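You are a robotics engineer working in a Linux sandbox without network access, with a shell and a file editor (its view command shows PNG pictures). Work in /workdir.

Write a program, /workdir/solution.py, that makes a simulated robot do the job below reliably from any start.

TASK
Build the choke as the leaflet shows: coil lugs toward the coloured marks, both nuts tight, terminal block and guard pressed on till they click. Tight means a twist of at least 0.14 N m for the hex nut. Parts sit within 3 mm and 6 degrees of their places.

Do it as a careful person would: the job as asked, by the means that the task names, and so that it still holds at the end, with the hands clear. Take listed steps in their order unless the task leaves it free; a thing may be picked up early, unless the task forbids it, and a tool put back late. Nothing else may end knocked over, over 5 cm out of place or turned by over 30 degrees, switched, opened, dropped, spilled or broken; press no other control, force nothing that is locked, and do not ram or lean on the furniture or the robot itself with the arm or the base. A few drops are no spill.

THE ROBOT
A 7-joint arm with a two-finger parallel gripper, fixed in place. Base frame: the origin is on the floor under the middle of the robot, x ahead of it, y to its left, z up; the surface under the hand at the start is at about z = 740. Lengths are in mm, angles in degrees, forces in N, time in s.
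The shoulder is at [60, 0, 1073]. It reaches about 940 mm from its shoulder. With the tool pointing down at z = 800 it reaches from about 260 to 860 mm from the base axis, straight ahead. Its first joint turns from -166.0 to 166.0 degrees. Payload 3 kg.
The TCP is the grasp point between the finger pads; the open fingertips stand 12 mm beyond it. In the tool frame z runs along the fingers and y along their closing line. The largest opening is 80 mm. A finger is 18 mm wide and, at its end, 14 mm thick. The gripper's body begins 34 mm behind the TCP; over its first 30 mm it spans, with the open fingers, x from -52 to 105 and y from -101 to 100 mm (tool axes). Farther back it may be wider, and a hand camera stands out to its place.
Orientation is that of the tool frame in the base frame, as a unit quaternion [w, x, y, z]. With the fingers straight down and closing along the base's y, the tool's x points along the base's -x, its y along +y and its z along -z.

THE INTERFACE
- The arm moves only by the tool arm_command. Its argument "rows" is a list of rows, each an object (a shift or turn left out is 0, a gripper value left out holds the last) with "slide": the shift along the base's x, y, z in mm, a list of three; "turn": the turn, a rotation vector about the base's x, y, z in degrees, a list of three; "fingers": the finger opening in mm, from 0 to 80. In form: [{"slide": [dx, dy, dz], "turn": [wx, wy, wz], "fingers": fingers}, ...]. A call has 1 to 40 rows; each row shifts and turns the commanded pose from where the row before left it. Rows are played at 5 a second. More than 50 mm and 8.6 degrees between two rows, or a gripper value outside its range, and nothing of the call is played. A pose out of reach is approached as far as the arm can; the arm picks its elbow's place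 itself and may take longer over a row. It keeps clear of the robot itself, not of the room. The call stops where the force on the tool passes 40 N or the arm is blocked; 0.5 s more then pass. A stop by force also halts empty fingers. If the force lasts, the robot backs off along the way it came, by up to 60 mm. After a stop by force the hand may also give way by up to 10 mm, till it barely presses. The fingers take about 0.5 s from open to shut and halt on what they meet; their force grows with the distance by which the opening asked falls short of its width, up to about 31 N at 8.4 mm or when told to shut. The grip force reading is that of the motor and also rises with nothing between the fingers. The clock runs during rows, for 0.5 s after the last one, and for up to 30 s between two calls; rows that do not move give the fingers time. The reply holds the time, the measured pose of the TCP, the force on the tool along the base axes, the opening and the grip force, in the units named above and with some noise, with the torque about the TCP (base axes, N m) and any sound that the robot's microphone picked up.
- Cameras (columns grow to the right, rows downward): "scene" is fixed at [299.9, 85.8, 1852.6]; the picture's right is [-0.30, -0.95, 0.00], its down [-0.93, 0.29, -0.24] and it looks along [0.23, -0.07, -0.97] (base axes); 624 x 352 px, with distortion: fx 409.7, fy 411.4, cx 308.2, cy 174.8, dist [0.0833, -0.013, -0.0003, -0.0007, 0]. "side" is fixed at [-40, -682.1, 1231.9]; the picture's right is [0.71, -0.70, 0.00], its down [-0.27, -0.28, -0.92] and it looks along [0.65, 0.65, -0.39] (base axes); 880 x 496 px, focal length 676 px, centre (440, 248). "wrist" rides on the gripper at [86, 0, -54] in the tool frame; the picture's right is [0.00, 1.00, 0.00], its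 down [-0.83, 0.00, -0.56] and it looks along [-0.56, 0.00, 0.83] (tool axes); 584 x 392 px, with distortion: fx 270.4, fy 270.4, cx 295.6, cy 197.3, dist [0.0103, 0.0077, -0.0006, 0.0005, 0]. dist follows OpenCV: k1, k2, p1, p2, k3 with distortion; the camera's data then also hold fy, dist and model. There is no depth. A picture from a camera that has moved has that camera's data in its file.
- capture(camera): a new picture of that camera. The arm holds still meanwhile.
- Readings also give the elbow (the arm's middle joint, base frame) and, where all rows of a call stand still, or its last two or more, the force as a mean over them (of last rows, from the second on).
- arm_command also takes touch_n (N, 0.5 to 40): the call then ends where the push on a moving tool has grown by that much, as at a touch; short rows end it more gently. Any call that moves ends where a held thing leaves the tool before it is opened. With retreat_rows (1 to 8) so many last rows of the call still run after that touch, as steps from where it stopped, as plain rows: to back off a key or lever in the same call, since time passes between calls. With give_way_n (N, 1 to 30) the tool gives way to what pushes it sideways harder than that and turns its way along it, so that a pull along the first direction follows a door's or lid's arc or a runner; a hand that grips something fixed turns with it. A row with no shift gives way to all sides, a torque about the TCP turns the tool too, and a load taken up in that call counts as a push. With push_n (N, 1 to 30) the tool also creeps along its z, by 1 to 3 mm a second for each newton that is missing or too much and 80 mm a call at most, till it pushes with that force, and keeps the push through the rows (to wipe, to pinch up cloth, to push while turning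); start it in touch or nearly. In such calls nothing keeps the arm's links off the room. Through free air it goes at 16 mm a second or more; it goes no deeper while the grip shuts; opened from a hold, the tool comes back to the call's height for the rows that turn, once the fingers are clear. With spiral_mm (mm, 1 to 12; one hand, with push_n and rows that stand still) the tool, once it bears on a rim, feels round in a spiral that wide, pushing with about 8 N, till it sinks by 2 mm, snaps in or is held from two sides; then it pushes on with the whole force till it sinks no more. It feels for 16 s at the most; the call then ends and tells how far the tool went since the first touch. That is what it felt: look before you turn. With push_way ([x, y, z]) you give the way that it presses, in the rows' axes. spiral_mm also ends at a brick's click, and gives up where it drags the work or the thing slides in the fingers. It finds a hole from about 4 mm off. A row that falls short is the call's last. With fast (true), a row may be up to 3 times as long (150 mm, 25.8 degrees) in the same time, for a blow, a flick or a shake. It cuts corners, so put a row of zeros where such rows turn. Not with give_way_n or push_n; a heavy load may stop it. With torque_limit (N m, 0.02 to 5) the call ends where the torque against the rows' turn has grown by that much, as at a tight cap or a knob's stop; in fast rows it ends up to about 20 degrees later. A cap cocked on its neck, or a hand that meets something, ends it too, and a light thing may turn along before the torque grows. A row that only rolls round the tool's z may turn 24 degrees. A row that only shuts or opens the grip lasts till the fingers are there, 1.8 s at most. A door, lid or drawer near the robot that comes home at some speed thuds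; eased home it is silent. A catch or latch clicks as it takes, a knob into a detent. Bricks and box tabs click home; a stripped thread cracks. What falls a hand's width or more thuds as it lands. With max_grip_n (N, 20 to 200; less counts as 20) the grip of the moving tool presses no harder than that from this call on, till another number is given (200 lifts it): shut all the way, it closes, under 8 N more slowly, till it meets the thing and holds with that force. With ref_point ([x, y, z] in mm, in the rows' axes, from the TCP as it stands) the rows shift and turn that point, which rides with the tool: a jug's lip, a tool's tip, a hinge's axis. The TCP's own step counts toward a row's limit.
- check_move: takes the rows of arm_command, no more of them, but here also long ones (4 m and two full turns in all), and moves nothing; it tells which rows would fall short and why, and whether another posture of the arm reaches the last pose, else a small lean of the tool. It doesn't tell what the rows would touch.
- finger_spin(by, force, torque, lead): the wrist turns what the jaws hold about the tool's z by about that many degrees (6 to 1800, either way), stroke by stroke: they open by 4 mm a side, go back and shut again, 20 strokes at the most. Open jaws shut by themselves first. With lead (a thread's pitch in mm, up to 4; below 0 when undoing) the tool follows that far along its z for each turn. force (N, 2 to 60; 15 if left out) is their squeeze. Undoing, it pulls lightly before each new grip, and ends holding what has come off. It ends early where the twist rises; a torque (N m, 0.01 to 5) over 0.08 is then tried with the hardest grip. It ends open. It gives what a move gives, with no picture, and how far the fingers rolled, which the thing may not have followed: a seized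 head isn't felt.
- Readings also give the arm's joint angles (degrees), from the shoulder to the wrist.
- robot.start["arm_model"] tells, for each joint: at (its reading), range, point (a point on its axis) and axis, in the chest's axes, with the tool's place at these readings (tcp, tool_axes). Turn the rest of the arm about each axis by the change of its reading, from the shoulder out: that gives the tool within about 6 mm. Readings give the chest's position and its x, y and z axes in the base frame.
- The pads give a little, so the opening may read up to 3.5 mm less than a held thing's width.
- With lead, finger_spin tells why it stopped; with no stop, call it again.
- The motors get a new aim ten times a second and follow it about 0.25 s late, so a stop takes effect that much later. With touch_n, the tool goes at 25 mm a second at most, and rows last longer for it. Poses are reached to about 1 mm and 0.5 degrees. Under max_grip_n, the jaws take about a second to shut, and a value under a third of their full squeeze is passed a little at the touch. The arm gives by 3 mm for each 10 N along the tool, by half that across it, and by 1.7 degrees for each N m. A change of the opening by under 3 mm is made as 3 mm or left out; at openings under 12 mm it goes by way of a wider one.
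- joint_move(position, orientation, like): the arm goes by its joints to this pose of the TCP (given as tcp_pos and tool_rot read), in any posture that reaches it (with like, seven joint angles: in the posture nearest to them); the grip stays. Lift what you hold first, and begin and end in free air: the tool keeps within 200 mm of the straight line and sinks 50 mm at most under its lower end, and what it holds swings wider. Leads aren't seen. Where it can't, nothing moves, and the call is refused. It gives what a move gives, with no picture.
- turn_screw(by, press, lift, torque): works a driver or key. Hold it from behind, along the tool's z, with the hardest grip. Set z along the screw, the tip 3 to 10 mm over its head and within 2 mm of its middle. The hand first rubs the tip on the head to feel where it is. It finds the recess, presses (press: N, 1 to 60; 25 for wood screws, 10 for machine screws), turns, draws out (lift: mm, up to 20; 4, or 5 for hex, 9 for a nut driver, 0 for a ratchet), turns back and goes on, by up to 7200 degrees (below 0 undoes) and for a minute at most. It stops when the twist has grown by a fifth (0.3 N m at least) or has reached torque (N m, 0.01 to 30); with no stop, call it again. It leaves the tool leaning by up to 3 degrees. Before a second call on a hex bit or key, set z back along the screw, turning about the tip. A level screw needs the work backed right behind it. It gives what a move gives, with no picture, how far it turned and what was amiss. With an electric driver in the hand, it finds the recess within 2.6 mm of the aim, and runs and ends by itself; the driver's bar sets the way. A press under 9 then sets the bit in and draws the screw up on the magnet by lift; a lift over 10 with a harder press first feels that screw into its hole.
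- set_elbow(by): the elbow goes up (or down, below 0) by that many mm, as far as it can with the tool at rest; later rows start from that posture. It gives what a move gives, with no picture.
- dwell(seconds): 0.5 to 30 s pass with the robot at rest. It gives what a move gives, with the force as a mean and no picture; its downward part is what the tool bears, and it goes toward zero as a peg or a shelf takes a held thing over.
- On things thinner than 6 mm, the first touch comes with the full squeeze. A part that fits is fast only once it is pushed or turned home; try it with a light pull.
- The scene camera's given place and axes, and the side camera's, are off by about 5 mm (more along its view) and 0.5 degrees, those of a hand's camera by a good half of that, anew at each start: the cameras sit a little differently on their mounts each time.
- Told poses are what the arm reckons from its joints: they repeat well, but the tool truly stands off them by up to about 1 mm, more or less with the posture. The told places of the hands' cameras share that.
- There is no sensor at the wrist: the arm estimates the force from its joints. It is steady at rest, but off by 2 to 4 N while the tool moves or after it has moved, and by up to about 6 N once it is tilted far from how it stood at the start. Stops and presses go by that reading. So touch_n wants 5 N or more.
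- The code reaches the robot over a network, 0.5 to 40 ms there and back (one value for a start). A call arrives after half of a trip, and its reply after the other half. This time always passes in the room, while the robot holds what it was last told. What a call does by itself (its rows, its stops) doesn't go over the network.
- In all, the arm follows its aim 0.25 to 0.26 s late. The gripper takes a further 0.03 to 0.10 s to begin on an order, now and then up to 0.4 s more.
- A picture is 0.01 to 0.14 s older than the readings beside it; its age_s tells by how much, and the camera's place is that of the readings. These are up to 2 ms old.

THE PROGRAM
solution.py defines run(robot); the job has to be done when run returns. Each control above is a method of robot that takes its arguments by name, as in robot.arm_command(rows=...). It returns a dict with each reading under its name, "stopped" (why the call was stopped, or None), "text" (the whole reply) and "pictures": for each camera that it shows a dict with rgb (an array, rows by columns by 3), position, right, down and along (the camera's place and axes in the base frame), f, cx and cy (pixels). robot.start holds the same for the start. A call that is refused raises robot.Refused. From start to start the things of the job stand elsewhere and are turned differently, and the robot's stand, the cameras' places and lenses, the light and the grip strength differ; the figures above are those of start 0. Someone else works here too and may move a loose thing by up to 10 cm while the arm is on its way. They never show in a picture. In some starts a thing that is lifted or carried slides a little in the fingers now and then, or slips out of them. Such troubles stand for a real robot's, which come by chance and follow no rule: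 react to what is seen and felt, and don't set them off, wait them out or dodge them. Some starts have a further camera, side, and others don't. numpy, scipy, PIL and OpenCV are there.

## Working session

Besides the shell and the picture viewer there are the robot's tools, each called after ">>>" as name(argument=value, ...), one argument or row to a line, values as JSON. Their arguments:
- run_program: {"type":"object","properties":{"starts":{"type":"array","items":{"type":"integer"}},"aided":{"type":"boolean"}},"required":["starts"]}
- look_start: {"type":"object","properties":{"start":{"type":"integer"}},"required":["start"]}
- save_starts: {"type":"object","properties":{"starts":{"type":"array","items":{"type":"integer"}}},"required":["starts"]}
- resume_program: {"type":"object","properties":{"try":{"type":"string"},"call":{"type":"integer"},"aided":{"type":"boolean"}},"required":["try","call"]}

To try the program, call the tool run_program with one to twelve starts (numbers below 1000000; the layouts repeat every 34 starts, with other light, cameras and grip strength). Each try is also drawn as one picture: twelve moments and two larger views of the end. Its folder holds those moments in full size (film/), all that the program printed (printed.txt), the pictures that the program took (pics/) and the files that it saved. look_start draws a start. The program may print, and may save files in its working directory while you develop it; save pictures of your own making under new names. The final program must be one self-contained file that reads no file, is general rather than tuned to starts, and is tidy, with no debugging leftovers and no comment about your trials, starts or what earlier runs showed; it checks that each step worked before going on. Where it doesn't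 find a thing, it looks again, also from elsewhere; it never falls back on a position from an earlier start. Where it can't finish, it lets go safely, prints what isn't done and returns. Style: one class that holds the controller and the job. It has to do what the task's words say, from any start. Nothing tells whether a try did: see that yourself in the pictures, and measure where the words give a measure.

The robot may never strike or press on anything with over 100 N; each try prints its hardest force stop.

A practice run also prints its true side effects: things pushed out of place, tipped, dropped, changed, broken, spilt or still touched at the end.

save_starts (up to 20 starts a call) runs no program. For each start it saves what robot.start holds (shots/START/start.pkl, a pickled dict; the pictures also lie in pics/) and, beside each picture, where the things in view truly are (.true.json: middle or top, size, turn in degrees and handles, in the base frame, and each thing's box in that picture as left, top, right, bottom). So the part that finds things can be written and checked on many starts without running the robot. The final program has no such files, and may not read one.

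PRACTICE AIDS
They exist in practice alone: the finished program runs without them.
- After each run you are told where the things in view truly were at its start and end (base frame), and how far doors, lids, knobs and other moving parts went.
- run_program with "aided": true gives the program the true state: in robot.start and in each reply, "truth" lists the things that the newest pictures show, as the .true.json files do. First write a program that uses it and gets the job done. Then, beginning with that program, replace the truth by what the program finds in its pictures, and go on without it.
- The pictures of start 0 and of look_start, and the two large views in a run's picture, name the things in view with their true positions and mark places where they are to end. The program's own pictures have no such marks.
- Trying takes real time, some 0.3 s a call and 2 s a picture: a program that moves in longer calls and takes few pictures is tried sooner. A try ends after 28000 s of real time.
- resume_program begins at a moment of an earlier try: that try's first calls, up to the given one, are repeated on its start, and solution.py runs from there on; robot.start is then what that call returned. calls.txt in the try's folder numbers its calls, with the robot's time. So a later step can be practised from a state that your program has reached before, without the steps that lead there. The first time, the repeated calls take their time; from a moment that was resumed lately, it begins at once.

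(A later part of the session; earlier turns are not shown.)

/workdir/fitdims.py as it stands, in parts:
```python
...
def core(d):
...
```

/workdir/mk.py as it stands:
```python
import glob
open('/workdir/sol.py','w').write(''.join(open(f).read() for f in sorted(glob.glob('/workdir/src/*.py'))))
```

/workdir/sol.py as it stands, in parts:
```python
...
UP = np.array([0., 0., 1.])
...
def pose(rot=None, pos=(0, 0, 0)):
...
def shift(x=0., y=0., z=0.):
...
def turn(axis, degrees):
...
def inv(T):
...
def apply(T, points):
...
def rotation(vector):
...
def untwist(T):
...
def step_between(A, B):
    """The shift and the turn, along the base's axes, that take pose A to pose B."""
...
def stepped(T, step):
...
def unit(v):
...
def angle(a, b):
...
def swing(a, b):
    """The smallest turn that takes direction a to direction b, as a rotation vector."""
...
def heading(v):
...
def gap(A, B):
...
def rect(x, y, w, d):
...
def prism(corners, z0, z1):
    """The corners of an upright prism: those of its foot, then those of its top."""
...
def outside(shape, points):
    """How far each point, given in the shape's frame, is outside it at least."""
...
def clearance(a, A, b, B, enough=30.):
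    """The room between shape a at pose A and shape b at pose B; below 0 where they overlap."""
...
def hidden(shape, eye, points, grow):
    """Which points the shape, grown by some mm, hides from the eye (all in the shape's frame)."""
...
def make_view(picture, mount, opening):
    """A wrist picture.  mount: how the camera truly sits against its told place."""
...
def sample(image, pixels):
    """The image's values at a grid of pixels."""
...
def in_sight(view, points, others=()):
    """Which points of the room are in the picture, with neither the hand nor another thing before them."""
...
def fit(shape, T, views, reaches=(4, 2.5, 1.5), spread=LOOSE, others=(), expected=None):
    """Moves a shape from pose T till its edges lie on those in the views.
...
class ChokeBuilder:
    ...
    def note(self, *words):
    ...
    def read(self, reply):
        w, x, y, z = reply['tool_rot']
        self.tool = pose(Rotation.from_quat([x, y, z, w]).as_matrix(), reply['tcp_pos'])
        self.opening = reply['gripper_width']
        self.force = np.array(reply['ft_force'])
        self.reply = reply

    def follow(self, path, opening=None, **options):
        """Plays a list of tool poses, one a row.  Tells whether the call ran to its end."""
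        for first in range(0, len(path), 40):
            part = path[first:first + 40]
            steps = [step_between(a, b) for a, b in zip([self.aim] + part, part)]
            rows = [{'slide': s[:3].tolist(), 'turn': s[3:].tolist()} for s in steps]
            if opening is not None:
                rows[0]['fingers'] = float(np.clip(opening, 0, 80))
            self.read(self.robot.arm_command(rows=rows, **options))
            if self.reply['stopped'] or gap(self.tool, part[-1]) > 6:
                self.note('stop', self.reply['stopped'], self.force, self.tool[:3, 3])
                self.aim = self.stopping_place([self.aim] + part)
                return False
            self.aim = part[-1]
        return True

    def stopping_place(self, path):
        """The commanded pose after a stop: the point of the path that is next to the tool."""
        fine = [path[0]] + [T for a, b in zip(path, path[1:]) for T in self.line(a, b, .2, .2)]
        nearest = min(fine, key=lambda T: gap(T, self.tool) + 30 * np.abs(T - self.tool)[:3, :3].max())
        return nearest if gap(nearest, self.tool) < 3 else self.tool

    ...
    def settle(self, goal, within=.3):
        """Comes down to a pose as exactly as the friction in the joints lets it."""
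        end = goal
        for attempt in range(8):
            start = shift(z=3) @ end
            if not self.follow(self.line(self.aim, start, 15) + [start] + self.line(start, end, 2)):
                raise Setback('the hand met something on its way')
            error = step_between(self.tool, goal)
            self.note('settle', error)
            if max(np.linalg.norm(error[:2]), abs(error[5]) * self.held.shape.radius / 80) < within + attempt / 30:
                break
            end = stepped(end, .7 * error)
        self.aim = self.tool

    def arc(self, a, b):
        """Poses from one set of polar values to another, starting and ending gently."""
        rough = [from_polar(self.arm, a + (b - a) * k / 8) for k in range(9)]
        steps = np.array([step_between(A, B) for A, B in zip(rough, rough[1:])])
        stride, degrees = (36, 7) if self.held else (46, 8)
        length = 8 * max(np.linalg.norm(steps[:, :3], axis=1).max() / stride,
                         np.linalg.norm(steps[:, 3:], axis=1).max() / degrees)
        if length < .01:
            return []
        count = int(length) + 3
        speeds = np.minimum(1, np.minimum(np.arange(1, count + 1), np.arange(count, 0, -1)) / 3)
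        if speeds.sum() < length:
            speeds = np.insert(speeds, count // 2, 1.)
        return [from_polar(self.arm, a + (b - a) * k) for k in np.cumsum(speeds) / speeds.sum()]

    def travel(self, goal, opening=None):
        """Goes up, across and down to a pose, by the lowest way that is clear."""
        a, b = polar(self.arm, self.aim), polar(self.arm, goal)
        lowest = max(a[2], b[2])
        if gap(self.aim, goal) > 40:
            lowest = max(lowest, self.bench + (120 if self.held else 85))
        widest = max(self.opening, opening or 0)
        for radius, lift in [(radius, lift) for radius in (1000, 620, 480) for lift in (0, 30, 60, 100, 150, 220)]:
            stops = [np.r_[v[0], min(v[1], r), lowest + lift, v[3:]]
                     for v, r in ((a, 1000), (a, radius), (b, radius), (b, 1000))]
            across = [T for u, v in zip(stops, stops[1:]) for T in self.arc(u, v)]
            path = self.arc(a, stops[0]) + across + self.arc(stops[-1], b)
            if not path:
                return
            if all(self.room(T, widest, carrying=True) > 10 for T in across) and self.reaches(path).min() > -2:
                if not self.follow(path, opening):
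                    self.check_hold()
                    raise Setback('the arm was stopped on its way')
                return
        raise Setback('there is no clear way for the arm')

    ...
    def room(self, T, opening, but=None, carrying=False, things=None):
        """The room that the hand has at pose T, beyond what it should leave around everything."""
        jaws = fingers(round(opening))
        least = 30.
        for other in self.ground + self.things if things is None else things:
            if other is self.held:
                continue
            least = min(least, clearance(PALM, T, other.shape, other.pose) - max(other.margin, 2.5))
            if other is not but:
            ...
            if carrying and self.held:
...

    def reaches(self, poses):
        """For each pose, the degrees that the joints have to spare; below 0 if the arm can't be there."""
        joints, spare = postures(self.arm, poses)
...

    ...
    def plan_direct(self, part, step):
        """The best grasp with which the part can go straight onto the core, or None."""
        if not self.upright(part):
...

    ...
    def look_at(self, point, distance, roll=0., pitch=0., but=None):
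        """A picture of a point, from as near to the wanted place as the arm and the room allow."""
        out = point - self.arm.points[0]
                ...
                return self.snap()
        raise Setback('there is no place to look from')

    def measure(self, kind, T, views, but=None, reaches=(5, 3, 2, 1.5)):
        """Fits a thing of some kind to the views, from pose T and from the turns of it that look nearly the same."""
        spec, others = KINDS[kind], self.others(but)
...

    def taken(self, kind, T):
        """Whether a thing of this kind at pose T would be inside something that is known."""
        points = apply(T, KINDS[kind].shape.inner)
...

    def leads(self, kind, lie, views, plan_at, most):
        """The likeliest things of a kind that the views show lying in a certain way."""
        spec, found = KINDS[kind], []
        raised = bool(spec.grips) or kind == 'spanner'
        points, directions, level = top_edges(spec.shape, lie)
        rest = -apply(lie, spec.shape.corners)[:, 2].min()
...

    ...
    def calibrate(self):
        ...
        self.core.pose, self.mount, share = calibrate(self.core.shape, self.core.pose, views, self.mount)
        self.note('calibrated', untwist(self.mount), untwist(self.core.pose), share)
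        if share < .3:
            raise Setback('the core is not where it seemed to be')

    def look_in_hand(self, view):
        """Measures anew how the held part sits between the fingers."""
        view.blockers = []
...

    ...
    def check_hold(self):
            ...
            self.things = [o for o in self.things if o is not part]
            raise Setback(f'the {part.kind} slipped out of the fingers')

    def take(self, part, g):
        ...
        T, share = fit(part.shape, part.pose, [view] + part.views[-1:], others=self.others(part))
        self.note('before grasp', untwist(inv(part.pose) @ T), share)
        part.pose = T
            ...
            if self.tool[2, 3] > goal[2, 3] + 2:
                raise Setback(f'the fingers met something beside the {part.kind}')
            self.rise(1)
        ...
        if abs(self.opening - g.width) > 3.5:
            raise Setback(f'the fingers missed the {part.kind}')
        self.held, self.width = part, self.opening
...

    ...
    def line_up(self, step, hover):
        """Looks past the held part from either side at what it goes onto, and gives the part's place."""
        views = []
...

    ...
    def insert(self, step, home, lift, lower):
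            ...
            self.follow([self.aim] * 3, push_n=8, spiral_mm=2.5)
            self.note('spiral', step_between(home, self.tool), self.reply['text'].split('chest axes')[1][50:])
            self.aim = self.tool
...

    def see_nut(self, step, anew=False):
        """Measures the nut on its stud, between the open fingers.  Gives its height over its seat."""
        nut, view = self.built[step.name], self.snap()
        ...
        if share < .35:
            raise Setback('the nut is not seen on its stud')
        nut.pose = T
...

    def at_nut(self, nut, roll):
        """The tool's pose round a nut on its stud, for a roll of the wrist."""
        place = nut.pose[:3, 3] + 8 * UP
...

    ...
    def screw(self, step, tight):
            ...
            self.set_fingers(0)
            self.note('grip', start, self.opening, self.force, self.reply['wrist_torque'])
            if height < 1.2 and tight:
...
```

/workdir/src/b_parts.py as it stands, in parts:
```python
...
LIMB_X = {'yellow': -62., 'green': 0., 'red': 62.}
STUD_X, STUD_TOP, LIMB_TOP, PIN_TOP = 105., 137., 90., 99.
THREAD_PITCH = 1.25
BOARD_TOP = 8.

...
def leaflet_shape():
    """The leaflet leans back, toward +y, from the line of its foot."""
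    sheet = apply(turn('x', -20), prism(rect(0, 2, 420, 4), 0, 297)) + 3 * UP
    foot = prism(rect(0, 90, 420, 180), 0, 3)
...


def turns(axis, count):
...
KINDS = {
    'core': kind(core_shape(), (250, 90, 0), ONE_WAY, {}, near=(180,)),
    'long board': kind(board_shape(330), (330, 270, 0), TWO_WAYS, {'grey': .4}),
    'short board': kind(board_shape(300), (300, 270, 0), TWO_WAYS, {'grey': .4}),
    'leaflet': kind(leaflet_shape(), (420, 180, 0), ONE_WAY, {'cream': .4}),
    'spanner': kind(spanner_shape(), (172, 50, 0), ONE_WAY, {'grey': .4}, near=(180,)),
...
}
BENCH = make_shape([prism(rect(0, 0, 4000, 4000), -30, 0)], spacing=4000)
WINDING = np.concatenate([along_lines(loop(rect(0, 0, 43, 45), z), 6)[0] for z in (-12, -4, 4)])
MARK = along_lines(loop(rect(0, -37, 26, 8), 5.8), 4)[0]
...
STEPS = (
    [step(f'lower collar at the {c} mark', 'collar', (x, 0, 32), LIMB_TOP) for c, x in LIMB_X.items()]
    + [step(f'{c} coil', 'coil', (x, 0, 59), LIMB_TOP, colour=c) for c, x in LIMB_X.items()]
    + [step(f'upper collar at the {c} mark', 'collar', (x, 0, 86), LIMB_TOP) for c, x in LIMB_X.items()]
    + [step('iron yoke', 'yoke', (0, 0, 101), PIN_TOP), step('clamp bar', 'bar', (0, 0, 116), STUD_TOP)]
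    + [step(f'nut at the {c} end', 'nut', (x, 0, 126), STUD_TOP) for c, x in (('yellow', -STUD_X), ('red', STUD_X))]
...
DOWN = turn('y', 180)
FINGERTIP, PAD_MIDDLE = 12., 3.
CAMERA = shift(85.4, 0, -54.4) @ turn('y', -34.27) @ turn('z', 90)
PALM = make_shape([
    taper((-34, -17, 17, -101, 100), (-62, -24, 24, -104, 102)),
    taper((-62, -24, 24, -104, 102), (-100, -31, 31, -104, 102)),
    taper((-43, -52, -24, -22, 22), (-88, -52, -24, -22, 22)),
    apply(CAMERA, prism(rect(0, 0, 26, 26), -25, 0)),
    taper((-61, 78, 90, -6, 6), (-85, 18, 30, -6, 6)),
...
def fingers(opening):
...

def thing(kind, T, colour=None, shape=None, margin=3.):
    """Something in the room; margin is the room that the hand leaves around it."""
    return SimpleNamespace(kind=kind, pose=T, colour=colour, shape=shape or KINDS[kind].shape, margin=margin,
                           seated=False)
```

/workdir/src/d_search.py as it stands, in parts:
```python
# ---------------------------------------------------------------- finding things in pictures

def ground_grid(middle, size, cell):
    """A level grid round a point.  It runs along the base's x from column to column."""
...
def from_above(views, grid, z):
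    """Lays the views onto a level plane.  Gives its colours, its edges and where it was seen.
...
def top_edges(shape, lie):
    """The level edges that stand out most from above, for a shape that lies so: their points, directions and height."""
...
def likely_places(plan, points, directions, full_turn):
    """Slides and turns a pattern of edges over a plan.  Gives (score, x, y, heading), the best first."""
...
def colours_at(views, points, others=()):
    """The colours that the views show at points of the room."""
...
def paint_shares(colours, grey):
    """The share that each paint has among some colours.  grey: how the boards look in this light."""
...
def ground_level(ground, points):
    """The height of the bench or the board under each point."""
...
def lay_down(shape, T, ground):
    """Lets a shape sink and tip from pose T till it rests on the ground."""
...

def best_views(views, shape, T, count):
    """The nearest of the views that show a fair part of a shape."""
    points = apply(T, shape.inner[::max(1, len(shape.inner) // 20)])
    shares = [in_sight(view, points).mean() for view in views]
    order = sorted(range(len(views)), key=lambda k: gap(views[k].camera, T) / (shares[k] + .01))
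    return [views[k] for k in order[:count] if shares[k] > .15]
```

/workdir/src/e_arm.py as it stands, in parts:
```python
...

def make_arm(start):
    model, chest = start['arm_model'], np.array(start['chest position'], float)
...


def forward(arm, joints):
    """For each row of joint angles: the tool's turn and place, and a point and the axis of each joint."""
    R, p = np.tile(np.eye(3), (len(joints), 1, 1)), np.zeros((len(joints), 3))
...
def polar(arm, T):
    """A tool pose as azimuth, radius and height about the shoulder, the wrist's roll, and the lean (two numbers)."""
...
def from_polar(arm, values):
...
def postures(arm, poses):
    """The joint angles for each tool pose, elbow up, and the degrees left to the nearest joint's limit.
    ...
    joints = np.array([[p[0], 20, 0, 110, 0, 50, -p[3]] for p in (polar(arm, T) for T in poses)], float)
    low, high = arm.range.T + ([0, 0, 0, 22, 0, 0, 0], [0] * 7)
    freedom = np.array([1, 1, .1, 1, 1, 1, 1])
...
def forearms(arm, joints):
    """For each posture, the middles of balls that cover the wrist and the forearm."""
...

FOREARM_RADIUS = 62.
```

```bash
cd /workdir && cp src/f_control.py f_control_old.py && python3 - <<'E'
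s=open('src/b_parts.py').read()
s=s.replace("turn('x', -20), prism(rect(0, 2, 420, 4), 0, 297))","turn('x', -30), prism(rect(0, 2, 420, 4), 0, 324))")
s=s.replace("""    return SimpleNamespace(kind=kind, pose=T, colour=colour, shape=shape or KINDS[kind].shape, margin=margin,
                           seated=False)""","""    return SimpleNamespace(kind=kind, pose=T, shape=shape or KINDS[kind].shape, margin=margin, colour=None,
                           seated=False, views=[])""").replace("def thing(kind, T, colour=None, shape=None, margin=3.):","def thing(kind, T, shape=None, margin=3.):")
s=s.replace('''    """Something in the room; margin is the room that the hand leaves around it."""''','''    """Something in the room.  margin: the room that the hand leaves around it; views: close pictures of it."""''')
s=s.replace("BENCH = make_shape","""PARTS = [name for name, spec in KINDS.items() if spec.grips]
FURNITURE = ['long board', 'short board', 'leaflet', 'spanner']
BENCH = make_shape""")
open('src/b_parts.py','w').write(s)
s=open('src/e_arm.py').read()
s=s.replace("low, high = arm.range.T + ([0, 0, 0, 22, 0, 0, 0], [0] * 7)","low, high = arm.range.T + (CLEAR_OF_STRETCH, np.zeros(7))")
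s=s.replace("def make_arm(start):","FOREARM_RADIUS = 62.\nCLEAR_OF_STRETCH = (0, 0, 0, 22, 0, 35, 0)  # added to the joints' lower limits, to keep elbow and wrist bent\n\n\ndef make_arm(start):")
s=s.replace("\n\nFOREARM_RADIUS = 62.\n\n","\n",1) if s.endswith("FOREARM_RADIUS = 62.\n\n") and False else s
i=s.rindex("\n\nFOREARM_RADIUS = 62."); s=s[:i]+"\n"
open('src/e_arm.py','w').write(s)
s=open('src/d_search.py').read()
s=s.replace('''def best_views(views, shape, T, count):
    """The nearest of the views that show a fair part of a shape."""
    points = apply(T, shape.inner[::max(1, len(shape.inner) // 20)])
    shares = [in_sight(view, points).mean() for view in views]
    order = sorted(range(len(views)), key=lambda k: gap(views[k].camera, T) / (shares[k] + .01))
    return [views[k] for k in order[:count] if shares[k] > .15]
''','''def best_views(views, shape, T, count, least=.15, others=()):
    """The nearest of the views that show at least a certain share of a shape."""
    points = apply(T, shape.inner[::max(1, len(shape.inner) // 20)])
    shares = [in_sight(view, points, others).mean() for view in views]
    order = sorted(range(len(views)), key=lambda k: gap(views[k].camera, T) / (shares[k] + .01))
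    return [views[k] for k in order if shares[k] > least][:count]


def upward(part):
    """The axis of a part, in its own frame, that points up most nearly."""
    axes = np.r_[np.eye(3), -np.eye(3)]
    if part.kind == 'nut':
        axes = np.array([UP, -UP] + [T[:3, 1] for T in turns('z', 6)])
    return axes[(axes @ part.pose[2, :3]).argmax()]


def flips_needed(kind, up):
    """How many quarter turns in the fingers it takes to bring a part upright when that axis of it points up."""
    if any(S[:3, 2] @ up > .9 for S in KINDS[kind].alike):
        return 0
    return 1 if any(abs(np.cross(up, UP) @ line) > .9 for line, _, _ in KINDS[kind].grips) else 2
''')
open('src/d_search.py','w').write(s)
E
tail -c 400 src/e_arm.py
cat > src/f_control.py <<'E'

# ---------------------------------------------------------------- the controller and the job

TOUCH = 8.
PAD = np.array([(x, 0, z) for x in np.linspace(-8, 8, 9) for z in np.linspace(-5, 11.5, 12)])
PAD_CELL = 2.8
ALL_LEANS = (0, *(side * lean for lean in (10, 18, 25, 32, 39, 46, 55, 62, 69) for side in (-1, 1)))


class ChokeBuilder:
    """Moves the robot, keeps track of what is where, and does the job.

    A method raises RuntimeError where something goes wrong that another attempt may mend.
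    """

    def __init__(self, robot):
        self.robot = robot
        self.arm = make_arm(robot.start)
        self.read(robot.start)
        self.aim = self.tool
        self.mount = np.eye(4)
        self.grey = np.array([130., 127., 121.])
        self.bench = 740.
        self.ground = [thing('bench', shift(z=self.bench), BENCH, margin=.6)]
        self.things = []
        self.last_seen = {}
        self.sweeps = 0
        self.core = None
        self.built = {}
        self.held = self.grasp = self.width = None

    # ------------------------------------------------------------ moving

    def read(self, reply):
        w, x, y, z = reply['tool_rot']
        self.tool = pose(Rotation.from_quat([x, y, z, w]).as_matrix(), reply['tcp_pos'])
        self.opening = reply['gripper_width']
        self.reply = reply

    def follow(self, path, opening=None, **options):
        """Plays a list of tool poses, one a row.  Tells whether the call ran to its end."""
        for first in range(0, len(path), 40):
            part = path[first:first + 40]
            steps = [step_between(a, b) for a, b in zip([self.aim] + part, part)]
            rows = [{'slide': s[:3].tolist(), 'turn': s[3:].tolist()} for s in steps]
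            if opening is not None:
                rows[0]['fingers'] = float(np.clip(opening, 0, 80))
            self.read(self.robot.arm_command(rows=rows, **options))
            ended = not self.reply['stopped'] and gap(self.tool, part[-1]) < 6
            self.aim = part[-1] if ended else self.stopping_place([self.aim] + part)
            self.note_stop(ended)
            self.check_hold()
            if not ended:
                return False
        return True

    def stopping_place(self, path):
        """The commanded pose after a stop: the point of the path that is next to the tool."""
        fine = [path[0]] + [T for a, b in zip(path, path[1:]) for T in self.line(a, b, .4, .4)]
        nearest = min(fine, key=lambda T: gap(T, self.tool) + 30 * np.abs(T - self.tool)[:3, :3].max())
        return nearest if gap(nearest, self.tool) < 3 else self.tool

    @staticmethod
    def line(A, B, stride=25., degrees=6.):
        step = step_between(A, B)
        count = int(max(np.linalg.norm(step[:3]) / stride, np.linalg.norm(step[3:]) / degrees)) + 1
        return [stepped(A, step * k / count) for k in range(1, count + 1)]

    def move(self, goal, stride=20., **options):
        return self.follow(self.line(self.aim, goal, stride), **options)

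    def rise(self, height, stride=20., **options):
        return self.move(shift(z=height) @ self.aim, stride, **options)

    def set_fingers(self, opening):
        self.follow([self.aim], opening)

    def settle(self, goal):
        """Comes down to a pose as exactly as the friction in the joints lets it."""
        end = goal
        for attempt in range(8):
            start = shift(z=3) @ end
            if not self.follow(self.line(self.aim, start, 15) + [start] + self.line(start, end, 2)):
                raise RuntimeError('the hand met something on its way')
            error = step_between(self.tool, goal)
            self.note('settle', error)
            if max(np.linalg.norm(error[:2]), abs(error[5]) * self.held.shape.radius / 80) < .3 + attempt / 30:
                break
            end = stepped(end, .7 * error)
        self.aim = self.tool

    def arc(self, a, b):
        """Poses from one set of polar values to another, starting and ending gently."""
        rough = [from_polar(self.arm, a + (b - a) * k / 8) for k in range(9)]
        steps = np.array([step_between(A, B) for A, B in zip(rough, rough[1:])])
        stride, degrees = (36, 7) if self.held else (46, 8)
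        length = 8 * max(np.linalg.norm(steps[:, :3], axis=1).max() / stride,
                         np.linalg.norm(steps[:, 3:], axis=1).max() / degrees)
        if length < .01:
            return []
        count = int(length) + 3
        speeds = np.minimum(1, np.minimum(np.arange(1, count + 1), np.arange(count, 0, -1)) / 3)
        if speeds.sum() < length:
            speeds = np.insert(speeds, count // 2, 1.)
        return [from_polar(self.arm, a + (b - a) * k) for k in np.cumsum(speeds) / speeds.sum()]

    def route(self, start, goal, opening):
        """The lowest clear way up, across and down to a pose, or None."""
        a, b = polar(self.arm, start), polar(self.arm, goal)
        lowest = max(a[2], b[2])
        if gap(start, goal) > 70:
            lowest = max(lowest, self.bench + (110 if self.held else 85))
        for radius, lift in [(radius, lift) for radius in (1000, 620, 480) for lift in (0, 30, 60, 100, 150, 220)]:
            stops = [np.r_[v[0], min(v[1], r), lowest + lift, v[3:]]
                     for v, r in ((a, 1000), (a, radius), (b, radius), (b, 1000))]
            across = [T for u, v in zip(stops, stops[1:]) for T in self.arc(u, v)]
            path = self.arc(a, stops[0]) + across + self.arc(stops[-1], b) or [goal]
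            if all(self.room(T, opening, carrying=True) > 8 for T in across) and self.reaches(path[1:] + [goal]).min() > -3:
                return path
        return None

    def travel(self, goal, opening=None):
        path = self.route(self.aim, goal, max(self.opening, opening or 0))
        if path is None:
            raise RuntimeError('there is no clear way for the arm')
        if not self.follow(path, opening):
            raise RuntimeError('the arm was stopped on its way')

    # ------------------------------------------------------------ what the hand can do where

    def others(self, *but):
        return [o for o in self.things if o is not self.held and not any(o is b for b in but)]

    def loose(self):
        return [o for o in self.others() if o.kind in PARTS and not o.seated]

    def room(self, T, opening, but=None, carrying=False, things=None):
        """The room that the hand has at pose T, beyond what it should leave around everything."""
        jaws = fingers(round(opening))
        least = 30.
        for other in self.ground + self.others() if things is None else things:
            least = min(least, clearance(PALM, T, other.shape, other.pose) - max(other.margin, 2.5))
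            if other is not but:
                least = min(least, clearance(jaws, T, other.shape, other.pose) - other.margin)
            if carrying and self.held:
                least = min(least, clearance(self.held.shape, T @ inv(self.grasp), other.shape, other.pose))
            if least < -12:
                break
        return least

    def reaches(self, poses, but=None):
        """For each pose, the degrees that the joints have to spare; below 0 if the arm can't be there."""
        joints, spare = postures(self.arm, poses)
        balls = forearms(self.arm, joints).reshape(-1, 3)
        for other in self.ground + self.others(but):
            local = apply(inv(other.pose), balls)
            hit = ((local > other.shape.low - FOREARM_RADIUS) & (local < other.shape.high + FOREARM_RADIUS)).all(1)
            if hit.any():
                hit[hit] = outside(other.shape, local[hit]) < FOREARM_RADIUS
                spare[hit.reshape(len(spare), -1).any(1)] = -10.
        return spare

    def grasps(self, part, leans):
        """The ways to take a part as it lies, the cheapest first.  G is the tool's pose in the part's frame."""
        spec, R = KINDS[part.kind], part.pose[:3, :3]
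        found = []
        for line, width, at in spec.grips:
            if abs(R @ line @ UP) > .45:
                continue
            down = -upward(part)
            if abs(down @ line) > .1:
                continue
            for y in (line, -line):
                for lean in leans:
                    z = rotation(y * lean) @ down
                    G = pose(np.array([np.cross(y, z), y, z]).T, at - PAD_MIDDLE * z)
                    beyond = (apply(G, fingers(round(width)).corners) @ down).max() - np.abs(spec.half * down).sum()
                    G = shift(*-down * max(0, beyond + (2 if part.kind == 'nut' and not lean else .7))) @ G
                    if apply(part.pose @ G, PALM.corners)[:, 2].min() > self.bench:
                        found.append(SimpleNamespace(G=G, width=width, lean=lean, cost=abs(lean) / 10))
        spare = self.reaches([part.pose @ g.G for g in found], but=part) if found else []
        for g, degrees in zip(found, spare):
            g.cost += max(0, 14 - degrees) / 4
        return sorted((g for g, degrees in zip(found, spare) if degrees > 3), key=lambda g: g.cost)

    def fit_fingers(self, part, g):
        """Draws a grasp back till the fingers clear the ground, and picks the opening.

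        Adds to the grasp's cost, and tells whether it can be used.
        """
        near = [o for o in self.ground + self.others() if gap(o.pose, part.pose) < o.shape.radius + 320]
        back = unit(part.pose[2, :3] - g.G[:3, 1] * (part.pose[2, :3] @ g.G[:3, 1]))
        for slack in (14, 9, 5):
            opening, G = min(g.width + slack, 80), g.G
            for _ in range(3):
                short = -min(clearance(fingers(round(opening)), part.pose @ G, o.shape, o.pose) - o.margin
                             for o in self.ground)
                G = shift(*back * max(short, 0)) @ G
            covered = PAD_CELL * (np.abs(apply(G, PAD)) <= KINDS[part.kind].half).all(1).sum()
            if covered > 35 and all(self.room(part.pose @ G @ shift(z=-h), opening + min(h / 4, 3), part, things=near) > -.2
                                    for h in (0, 12, 30)):
                tight = 4 - self.room(part.pose @ G, opening, part, things=[o for o in near if o.margin > 1])
                g.G, g.opening = G, opening
                g.cost += (14 - slack) / 6 + max(0, 105 - covered) / 25 + max(0, tight) / 4
                return True
        return False

    def way_on(self, step, G, opening, but=None):
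        """How to bring a part that is held as G onto the core: (cost, which like pose, height to let go at), or None."""
        seat = self.core.pose @ step.seat
        half = KINDS[step.kind].half
        most = max(0, step.rim - step.seat[2, 3] + half[2] - 4) if step.kind in ('collar', 'coil') else 0
        built = [self.core] + list(self.built.values())
        ways = []
        for S in KINDS[step.kind].alike:
            T = seat @ S @ G
            if T[2, 2] > -.8:
                continue
            lift = None
            for h in np.linspace(most, 0, int(most / 3) + 1):
                if (self.room(shift(z=h) @ T, opening, things=built) < 0
                        or self.room(shift(z=h) @ T, opening, things=self.others(but, *built)) < 0):
                    break
                lift = h
            if lift is not None:
                spare = self.reaches([shift(z=lift) @ T, shift(z=160 - step.seat[2, 3] + half[2]) @ T], but).min()
                if spare > 3:
                    ways.append((lift / 15 + max(0, (70 if step.kind == 'nut' else 14) - spare) / 12, S, lift))
        return min(ways, key=lambda way: way[0], default=None)

    def plan_direct(self, part, step):
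        """The best grasp with which the part can go straight onto the core, or None."""
        if flips_needed(part.kind, upward(part)):
            return None
        best = None
        for g in self.grasps(part, ALL_LEANS[:5] if step.kind in ('collar', 'coil', 'yoke') else (0,)):
            if best and g.cost >= best.cost:
                break
            if g.width == KINDS[part.kind].grips[0][1] and self.fit_fingers(part, g):
                way = self.way_on(step, g.G, g.width + 8, but=part)
                if way:
                    g.cost += way[0]
                    best = g if best is None or g.cost < best.cost else best
        return best

    def free_spots(self, part):
        """Places on the boards to set a part down, the roomiest and handiest first."""
        spots = np.array([apply(board.pose, (x, y, BOARD_TOP)) for board in self.ground[1:]
                          for x in range(-105, 106, 30) for y in range(-90, 91, 30)]).reshape(-1, 3)
        clutter = np.concatenate([apply(o.pose, o.shape.frame[::4]) for o in self.others(part)])
        free = np.linalg.norm(spots[:, None, :2] - clutter[:, :2], axis=2).min(1)
        radius = np.linalg.norm(spots[:, :2] - self.arm.points[0, :2], axis=1)
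        cost = np.maximum(0, 140 - free) + np.abs(radius - 500) / 4 + np.linalg.norm(spots - part.pose[:3, 3], axis=1) / 20
        chosen = []
        for spot in spots[np.argsort(cost)]:
            if len(chosen) < 12 and all(np.linalg.norm(spot - other) > 50 for other in chosen):
                chosen.append(spot)
        return chosen

    def plan_set_down(self, part, G, opening, up, tipped, step=None):
        """The tool's pose for letting a part, held as G, go on a board so that it comes to lie with an axis up.

        tipped: the direction in the part that points up as it is let go.  With a step, the part has to be of use there.
        """
        rests = [turn('z', yaw) @ pose(rotation(swing(tipped, UP))) for yaw in range(0, 360, 20)]
        body, jaws, palm = (apply(rests[0] @ T, shape.corners)[:, 2].min() for T, shape in
                            ((np.eye(4), part.shape), (G, fingers(round(opening))), (G, PALM)))
        height = max(-body, .8 - jaws, 4 - palm)
        if height + body > 4:
            return None
        for spot in self.free_spots(part):
            poses = [shift(*spot + height * UP) @ R for R in rests]
            spare = np.minimum(*(self.reaches([P @ G @ shift(z=-d) for P in poses], part) for d in (0, 50)))
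            turned = [abs(polar(self.arm, P @ G)[3] - polar(self.arm, part.pose @ G)[3]) for P in poses]
            for k in np.argsort(np.array(turned) / 10 - np.minimum(spare, 30)):
                lying = shift(*spot) @ pose(rotation(swing(poses[k][:3, :3] @ up, UP)) @ poses[k][:3, :3])
                lying = shift(z=spot[2] - apply(lying, part.shape.corners)[:, 2].min()) @ lying
                if (spare[k] > 5 and ground_level(self.ground, apply(lying, 1.1 * part.shape.corners)).min() > spot[2] - 1
                        and all(clearance(part.shape, lying, o.shape, o.pose) > 18 for o in self.others(part))
                        and self.room(poses[k] @ G, opening, things=self.others(part)) > 3
                        and (step is None or self.of_use(part, lying, step))):
                    return poses[k] @ G
        return None

    def of_use(self, part, lying, step):
        """Whether the work could go on with a part if it lay in a certain pose."""
        now, part.pose = part.pose, lying
        plan = self.plan_move(part, step) if flips_needed(part.kind, upward(part)) else self.plan_direct(part, step)
        part.pose = now
        return plan is not None

    def plan_move(self, part, step=None):
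        """A grasp, and a pose to let go at, that bring a part onto free ground and more nearly upright; or None."""
        now = upward(part)
        flips = flips_needed(part.kind, now)
        options = []
        for g in self.grasps(part, ALL_LEANS):
            if not flips:
                options.append((g.cost, g, now, now))
            for up in (side * np.cross(now, g.G[:3, 1]) for side in (-1, 1)):
                if flips_needed(part.kind, up) < flips:
                    for tilt in {'nut': (25, 33), 'coil': (0, 15, 28)}.get(part.kind, (0,)):
                        tipped = rotation(unit(np.cross(up, now)) * tilt) @ up
                        lean = angle(g.G[:3, 2], -tipped)
                        options.append((max(abs(g.lean), lean) / 10 + tilt / 20, g, up, tipped))
        for _, g, up, tipped in sorted(options, key=lambda option: option[0]):
            if angle(g.G[:3, 2], -tipped) < 75 and (hasattr(g, 'opening') or self.fit_fingers(part, g)):
                g.release = self.plan_set_down(part, g.G, g.width + 8, up, tipped, step)
                if g.release is not None:
                    g.up, g.tipped = up, tipped
                    return g
        return None

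    # ------------------------------------------------------------ looking

    def snap(self):
        view = make_view(self.robot.capture(camera='wrist')['pictures']['wrist'], self.mount, self.opening)
        self.tool = view.tool
        if self.held:
            self.held.pose = self.tool @ inv(self.grasp)
            view.blockers = [thing(self.held.kind, self.held.pose)]
        return view

    def look_at(self, point, distance, roll=0., pitch=0., but=None):
        """A picture of a point, from as near to the wanted place as the arm and the room allow."""
        out = point - self.arm.points[0]
        options = sorted(((abs(r) / 30 + abs(p) / 12 + d / 25, r, p, d) for r in range(-90, 91, 30)
                          for p in (-24, -12, 0, 12, 24) for d in (0, 35, 70, 130)), key=lambda o: o[0])
        poses = []
        for _, r, p, d in options:
            R = turn('z', heading(out) + roll + r) @ DOWN @ turn('y', pitch + p)
            poses.append(shift(*point) @ R @ pose(CAMERA[:3, :3]) @ shift(z=-distance - d) @ inv(CAMERA))
        around = point + np.array([(x, y, 6) for x in (-12, 12) for y in (-12, 12)])
        for T, spare in zip(poses, self.reaches(poses)):
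            eye = (T @ CAMERA)[:3, 3]
            if spare > 6 and self.room(T, 80, carrying=True) > 12 and not any(
                    hidden(o.shape, apply(inv(o.pose), eye), apply(inv(o.pose), around), 0).any()
                    for o in self.others(but) if outside(o.shape, apply(inv(o.pose), [point]))[0] > 6):
                self.travel(T, None if self.held else 80)
                return self.snap()
        raise RuntimeError('there is no place to look from')

    def overview(self, azimuth, radius, tilt):
        """A picture from high over the bench, with the camera so far out from the shoulder and tilted outward."""
        poses = [shift(*self.arm.points[0, :2], self.bench + 345) @ turn('z', azimuth) @ shift(radius - less)
                 @ turn('y', -tilt) @ turn('z', 90) @ turn('x', 180) @ inv(CAMERA) for less in range(0, 161, 20)]
        for T, spare in zip(poses, self.reaches(poses)):
            if spare > 5 and self.room(T, 80) > 10:
                self.travel(T, 80)
                break
        return self.snap()

    def plans(self, views, middle, size):
        """A function that lays the views onto a plane at some height over the bench."""
        return lru_cache(None)(lambda level, cell: from_above(views, ground_grid(middle, (size, size), cell),
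                                                              self.bench + level))

    def measure(self, kind, T, views, but=None):
        """Fits a thing of some kind to the views, from pose T and from the turns of it that look nearly the same."""
        spec, others = KINDS[kind], self.others(but)
        views = best_views(views, spec.shape, T, 3 if spec.grips else 8)
        spread = (10, 10, 5, 10, 10, 10) if spec.grips else (30, 30, .05, .01, .01, 10)
        first = fit(spec.shape, T, views, (6, 4, 2.5, 1.5), spread, others)
        fits = [first] + [fit(spec.shape, first.pose @ turn('z', a), views, (4, 2.5, 1.5), spread, others)
                          for a in spec.near if first.share > .15]
        if kind == 'core':
            for f in fits:
                marks = [paint_shares(colours_at(views, apply(f.pose @ shift(x), MARK)), self.grey)[colour]
                         for colour, x in LIMB_X.items()]
                f.proof = f.proof if sorted(marks)[1] > .2 else -np.inf
        best = max(fits, key=lambda f: f.proof)
        found = thing(kind, best.pose, margin={'core': 2., 'leaflet': 8.}.get(kind, .6 if 'board' in kind else 3.))
        found.share, found.proof = best.share, best.proof / len(spec.shape.points)
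        if kind == 'coil':
            shares = paint_shares(colours_at(views, apply(found.pose, WINDING), others), self.grey)
            found.colour = max(LIMB_X, key=shares.get) if max(shares[c] for c in LIMB_X) > .03 else None
        return found

    def taken(self, kind, T):
        """Whether a thing of this kind at pose T would be inside something that is known."""
        points = apply(T, KINDS[kind].shape.inner)
        rivals = self.others() + (self.ground[1:] if 'board' in kind or kind == 'leaflet' else [])
        return any((outside(o.shape, apply(inv(o.pose), points)) < -.5).mean() > .1 for o in rivals
                   if gap(o.pose, T) < o.shape.radius + KINDS[kind].shape.radius)

    def leads(self, kind, lie, views, plan_at, most):
        """The likeliest things of a kind that the views show lying in a certain way."""
        spec, found = KINDS[kind], []
        raised = kind in PARTS or kind == 'spanner'
        points, directions, level = top_edges(kind, tuple(lie[2, :3].round()))
        rest = -apply(lie, spec.shape.corners)[:, 2].min()
        plan = plan_at(8 * round((level + rest + 4 * raised) / 8), 4 if spec.shape.radius > 190 else 2)
        ways = sum((lie @ S @ inv(lie))[2, 2] > .9 for S in spec.alike)
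        ways *= len(spec.near) + 1 if abs(lie[2, 2]) > .9 else 1
        for score, x, y, a in likely_places(plan, points, directions, 360 / ways)[:150]:
            if sum(o.proof > 0 for o in found) == most or len(found) > most + 10 or score < .3:
                break
            z = ground_level(self.ground, np.array([[x, y, 0]]))[0] if raised else self.bench
            T = shift(x, y, z + rest) @ turn('z', a) @ lie
            if kind == 'leaflet' and T[:2, 1] @ (x, y) < 0:
                T = T @ turn('z', 180)
            cells = (apply(T, spec.shape.inner)[None, :, :2] - plan.grid.corner) / plan.grid.cell
            shares = paint_shares(sample(plan.colours, cells)[0], self.grey)
            if (200 < np.hypot(x, y) < 1020 and all(shares[paint] >= least for paint, least in spec.paint.items())
                    and not self.taken(kind, T)):
                found.append(self.measure(kind, lay_down(spec.shape, T, self.ground) if raised else T, views))
                found[-1].rank = score + min(found[-1].proof, .8)
        return [o for o in found if o.proof > .1]

    def find_missing(self, kinds, views, plan_at, any_way=False):
        """Searches the views for the things of some kinds that aren't known, and adds what it finds."""
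        for kind in kinds:
            spec = KINDS[kind]
            missing = spec.count - sum(o.kind == kind for o in self.ground + self.things)
            lies = spec.lies if any_way else spec.lies[:2 if kind in ('nut', 'yoke') else 1]
            leads = [o for lie in lies if missing > 0
                     for o in self.leads(kind, lie, views, plan_at, missing + (6 if kind == 'nut' else 1))]
            for found in sorted(leads, key=lambda o: -o.rank):
                if missing and not self.taken(kind, found.pose):
                    (self.ground if 'board' in kind else self.things).append(found)
                    self.note('found', kind, found.colour, untwist(found.pose), found.share, found.proof)
                    missing -= 1

    def forget(self, part):
        self.things = [o for o in self.things if o is not part]
        self.built = {name: o for name, o in self.built.items() if o is not part}
        self.last_seen[part.kind] = part.pose[:3, 3]

    def forget_moved(self, views):
        """Forgets the loose things that the views should show but don't.  Gives their kinds."""
        gone = [o for o in self.loose() if best_views(views, o.shape, o.pose, 1, .8, self.others(o))
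                and min(gap(view.camera, o.pose) for view in views) < 380
                and self.measure(o.kind, o.pose, views, but=o).share < .28]
        for part in gone:
            self.note('gone', part.kind, part.pose[:3, 3])
            self.forget(part)
        return [kind for kind in PARTS if any(o.kind == kind for o in gone)]

    def find_core(self):
        """Looks to either side, farther and farther, till the core is seen.  Gives the views by their azimuth."""
        start = polar(self.arm, self.tool)[0]
        views = {}
        for radius in (370, 520):
            for k in (0, 1, -1, 2, -2, 3, -3, 4, -4, 5, -5):
                azimuth = start - 25 * k * (1 if start > 0 else -1)
                if abs(azimuth) < 110:
                    view = views[azimuth, radius] = self.overview(azimuth, radius, 12)
                    middle = apply(view.camera, (0, -100, 345))
                    self.find_missing(['core'], list(views.values()), self.plans(list(views.values()), middle, 900))
                    if self.things:
                        self.core = self.things[0]
                        return views
        raise RuntimeError('the core is not to be seen')

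    def sweep(self, seen=()):
        """Pictures of the whole bench round the core, near and far; from other places each time."""
        azimuth, radius = polar(self.arm, self.core.pose)[:2]
        side = 1 if polar(self.arm, self.aim)[0] > azimuth else -1
        wider = 1 + .2 * (self.sweeps % 3)
        self.sweeps += 1
        near = [(azimuth + side * wider * a, 370, 12) for a in (50, 25, 0, -25, -50)]
        far = [(azimuth + side * wider * a, max(radius + 90, 570), 23) for a in (-45, -27, -9, 9, 27, 45)]
        return [self.overview(*place) for place in near + far
                if not any(abs(a - place[0]) < 12 and r == place[1] for a, r in seen)]

    def survey(self):
        """Finds the core, how the camera sits on the hand, and everything else on the bench."""
        seen = self.find_core()
        views = list(seen.values()) + self.sweep(seen)
        self.core.pose = self.measure('core', self.core.pose, views, but=self.core).pose
        plan_at = self.plans(views, self.core.pose[:3, 3], 1400)
        self.find_missing(FURNITURE[:2], views, plan_at)
        if len(self.ground) > 1:
            self.grey = np.median(np.concatenate([colours_at(views, apply(o.pose, o.shape.inner))
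                                                  for o in self.ground[1:]]), 0)
        self.find_missing(FURNITURE[2:], views, plan_at)
        self.calibrate()
        for view in views:
            view.camera = view.told @ self.mount
        for board in self.ground[1:]:
            board.pose = self.measure(board.kind, board.pose, views).pose
        self.find_missing(PARTS, views, self.plans(views, self.core.pose[:3, 3], 1400))
        if any(sum(o.kind == kind for o in self.things) < KINDS[kind].count for kind in PARTS):
            self.search()

    def calibrate(self):
        middle = apply(self.core.pose, (0, 0, 55))
        views = [self.look_at(middle, distance, roll, pitch, but=self.core) for distance, roll, pitch in
                 ((240, -70, 0), (230, -30, 25), (260, 0, -10), (230, 40, 25), (240, 80, 0))]
        T, mount, share = calibrate(self.core.shape, self.core.pose, views, self.mount)
        self.note('calibrated', untwist(mount), untwist(T), share)
        if share < .3:
            raise RuntimeError('the core is not where it seemed to be')
        self.core.pose, self.mount = T, mount

    def search(self, kind=None):
        """Looks for missing parts: round where one of this kind was last seen, else all over the bench."""
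        if kind in self.last_seen:
            middle, size = np.r_[self.last_seen.pop(kind)[:2], self.bench + 10], 600
            views = [self.look_at(middle, 290, roll, 15, but=self.core) for roll in (-60, 0, 60)]
        else:
            middle, size = self.core.pose[:3, 3], 1500
            views = self.sweep()
        self.forget_moved(views)
        self.find_missing(PARTS, views, self.plans(views, middle, size), any_way=kind is not None)

    def inspect(self, part):
        """Looks closely at a loose part and what is round it.  Gives the part as it is found, or None."""
        views = [self.look_at(part.pose[:3, 3], 160 + part.shape.radius / 2, but=part)]
        self.forget(part)
        gone = self.forget_moved(views)
        plan_at = self.plans(views, part.pose[:3, 3], 240 + 2 * part.shape.radius)
        leads = [self.measure(part.kind, part.pose, views)]
        leads += [o for lie in KINDS[part.kind].lies for o in self.leads(part.kind, lie, views, plan_at, 2)]
        found = max(leads, key=lambda o: o.proof * (.8 if flips_needed(o.kind, upward(o)) else 1))
        self.note('inspect', part.kind, found.colour, untwist(inv(part.pose) @ found.pose), [(o.pose[2, 2], o.proof) for o in leads])
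        if found.share > .35 and found.proof > .1:
            found.views = views
            self.things.append(found)
            del self.last_seen[part.kind]
        self.find_missing(gone, views, self.plans(views, part.pose[:3, 3], 600))
        return found if found.views else None

    def look_in_hand(self, view):
        """Measures anew how the held part sits between the fingers."""
        view.blockers = []
        part, expected = self.held, self.tool @ inv(self.grasp)
        spread = np.abs(np.r_[self.grasp[:3, :3] @ [3, 1, 3], self.grasp[:3, :3] @ [1, 5, 1]]).clip(1, None)
        found = fit(part.shape, expected, [view], (8, 5, 3, 2, 1.5), spread)
        if found.share < .5:
            slides = [self.tool @ shift(x, 0, z) @ turn('y', a) @ inv(self.grasp)
                      for x in (-5, 0, 5) for z in (0, 5) for a in (-16, -8, 0, 8, 16)]
            found = max([found] + [fit(part.shape, T, [view], (8, 5, 3, 2, 1.5), spread) for T in slides],
                        key=lambda f: f.proof)
        self.note('in hand', untwist(inv(expected) @ found.pose), found.share)
        if found.share < .25:
            raise RuntimeError(f'the {part.kind} is not seen in the fingers')
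        part.pose, self.grasp = found.pose, inv(found.pose) @ self.tool
        view.blockers = [thing(part.kind, part.pose)]

    # ------------------------------------------------------------ taking and setting down

    def check_hold(self):
        if self.held and self.opening < self.width - 4:
            part, self.held = self.held, None
            part.pose = self.tool @ inv(self.grasp)
            self.forget(part)
            raise RuntimeError(f'the {part.kind} slipped out of the fingers')

    def take(self, part, g):
        """Takes a part and lifts it.  Tells False, with nothing taken, where a nearer look shows it turned otherwise."""
        standoff = next((d for d in (55, 75) if self.room(part.pose @ g.G @ shift(z=-d), 80) > 3), 100)
        self.travel(part.pose @ g.G @ shift(z=-standoff), 80)
        view = self.snap()
        if self.forget_moved([view]) or fit(part.shape, part.pose, [view], others=self.others(part)).share < .3:
            raise RuntimeError(f'the {part.kind}, or something near it, has been moved')
        part.views = part.views[-2:] + [view]
        found = self.measure(part.kind, part.pose, part.views, but=part)
        change, part.pose = untwist(inv(part.pose) @ found.pose), found.pose
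        self.note('before grasp', change, found.share)
        if np.abs(change[:3]).max() > 4 or np.abs(change[3:]).max() > 12:
            return False
        goal = self.above_ground(part.pose @ g.G, g.opening)
        local = apply(inv(goal) @ part.pose, part.shape.frame)
        clear = FINGERTIP + 5 - local[np.abs(local[:, 0]) < 12, 2].min()
        self.follow([self.aim] + self.line(self.aim, goal @ shift(z=-clear - 8), 20), g.opening)
        self.move(goal @ shift(z=-clear), 5)
        for _ in range(2):
            if self.move(goal, 5, touch_n=TOUCH) or gap(self.tool, goal) < 2:
                break
            self.move(goal @ shift(z=-clear), 8)
        else:
            raise RuntimeError(f'the fingers met something beside the {part.kind}')
        self.set_fingers(0)
        self.note('grip', self.opening, step_between(goal, self.tool))
        if not -3.5 < self.opening - g.width < 2:
            raise RuntimeError(f'the fingers missed the {part.kind}')
        self.held, self.width = part, self.opening
        self.grasp = inv(part.pose) @ self.tool
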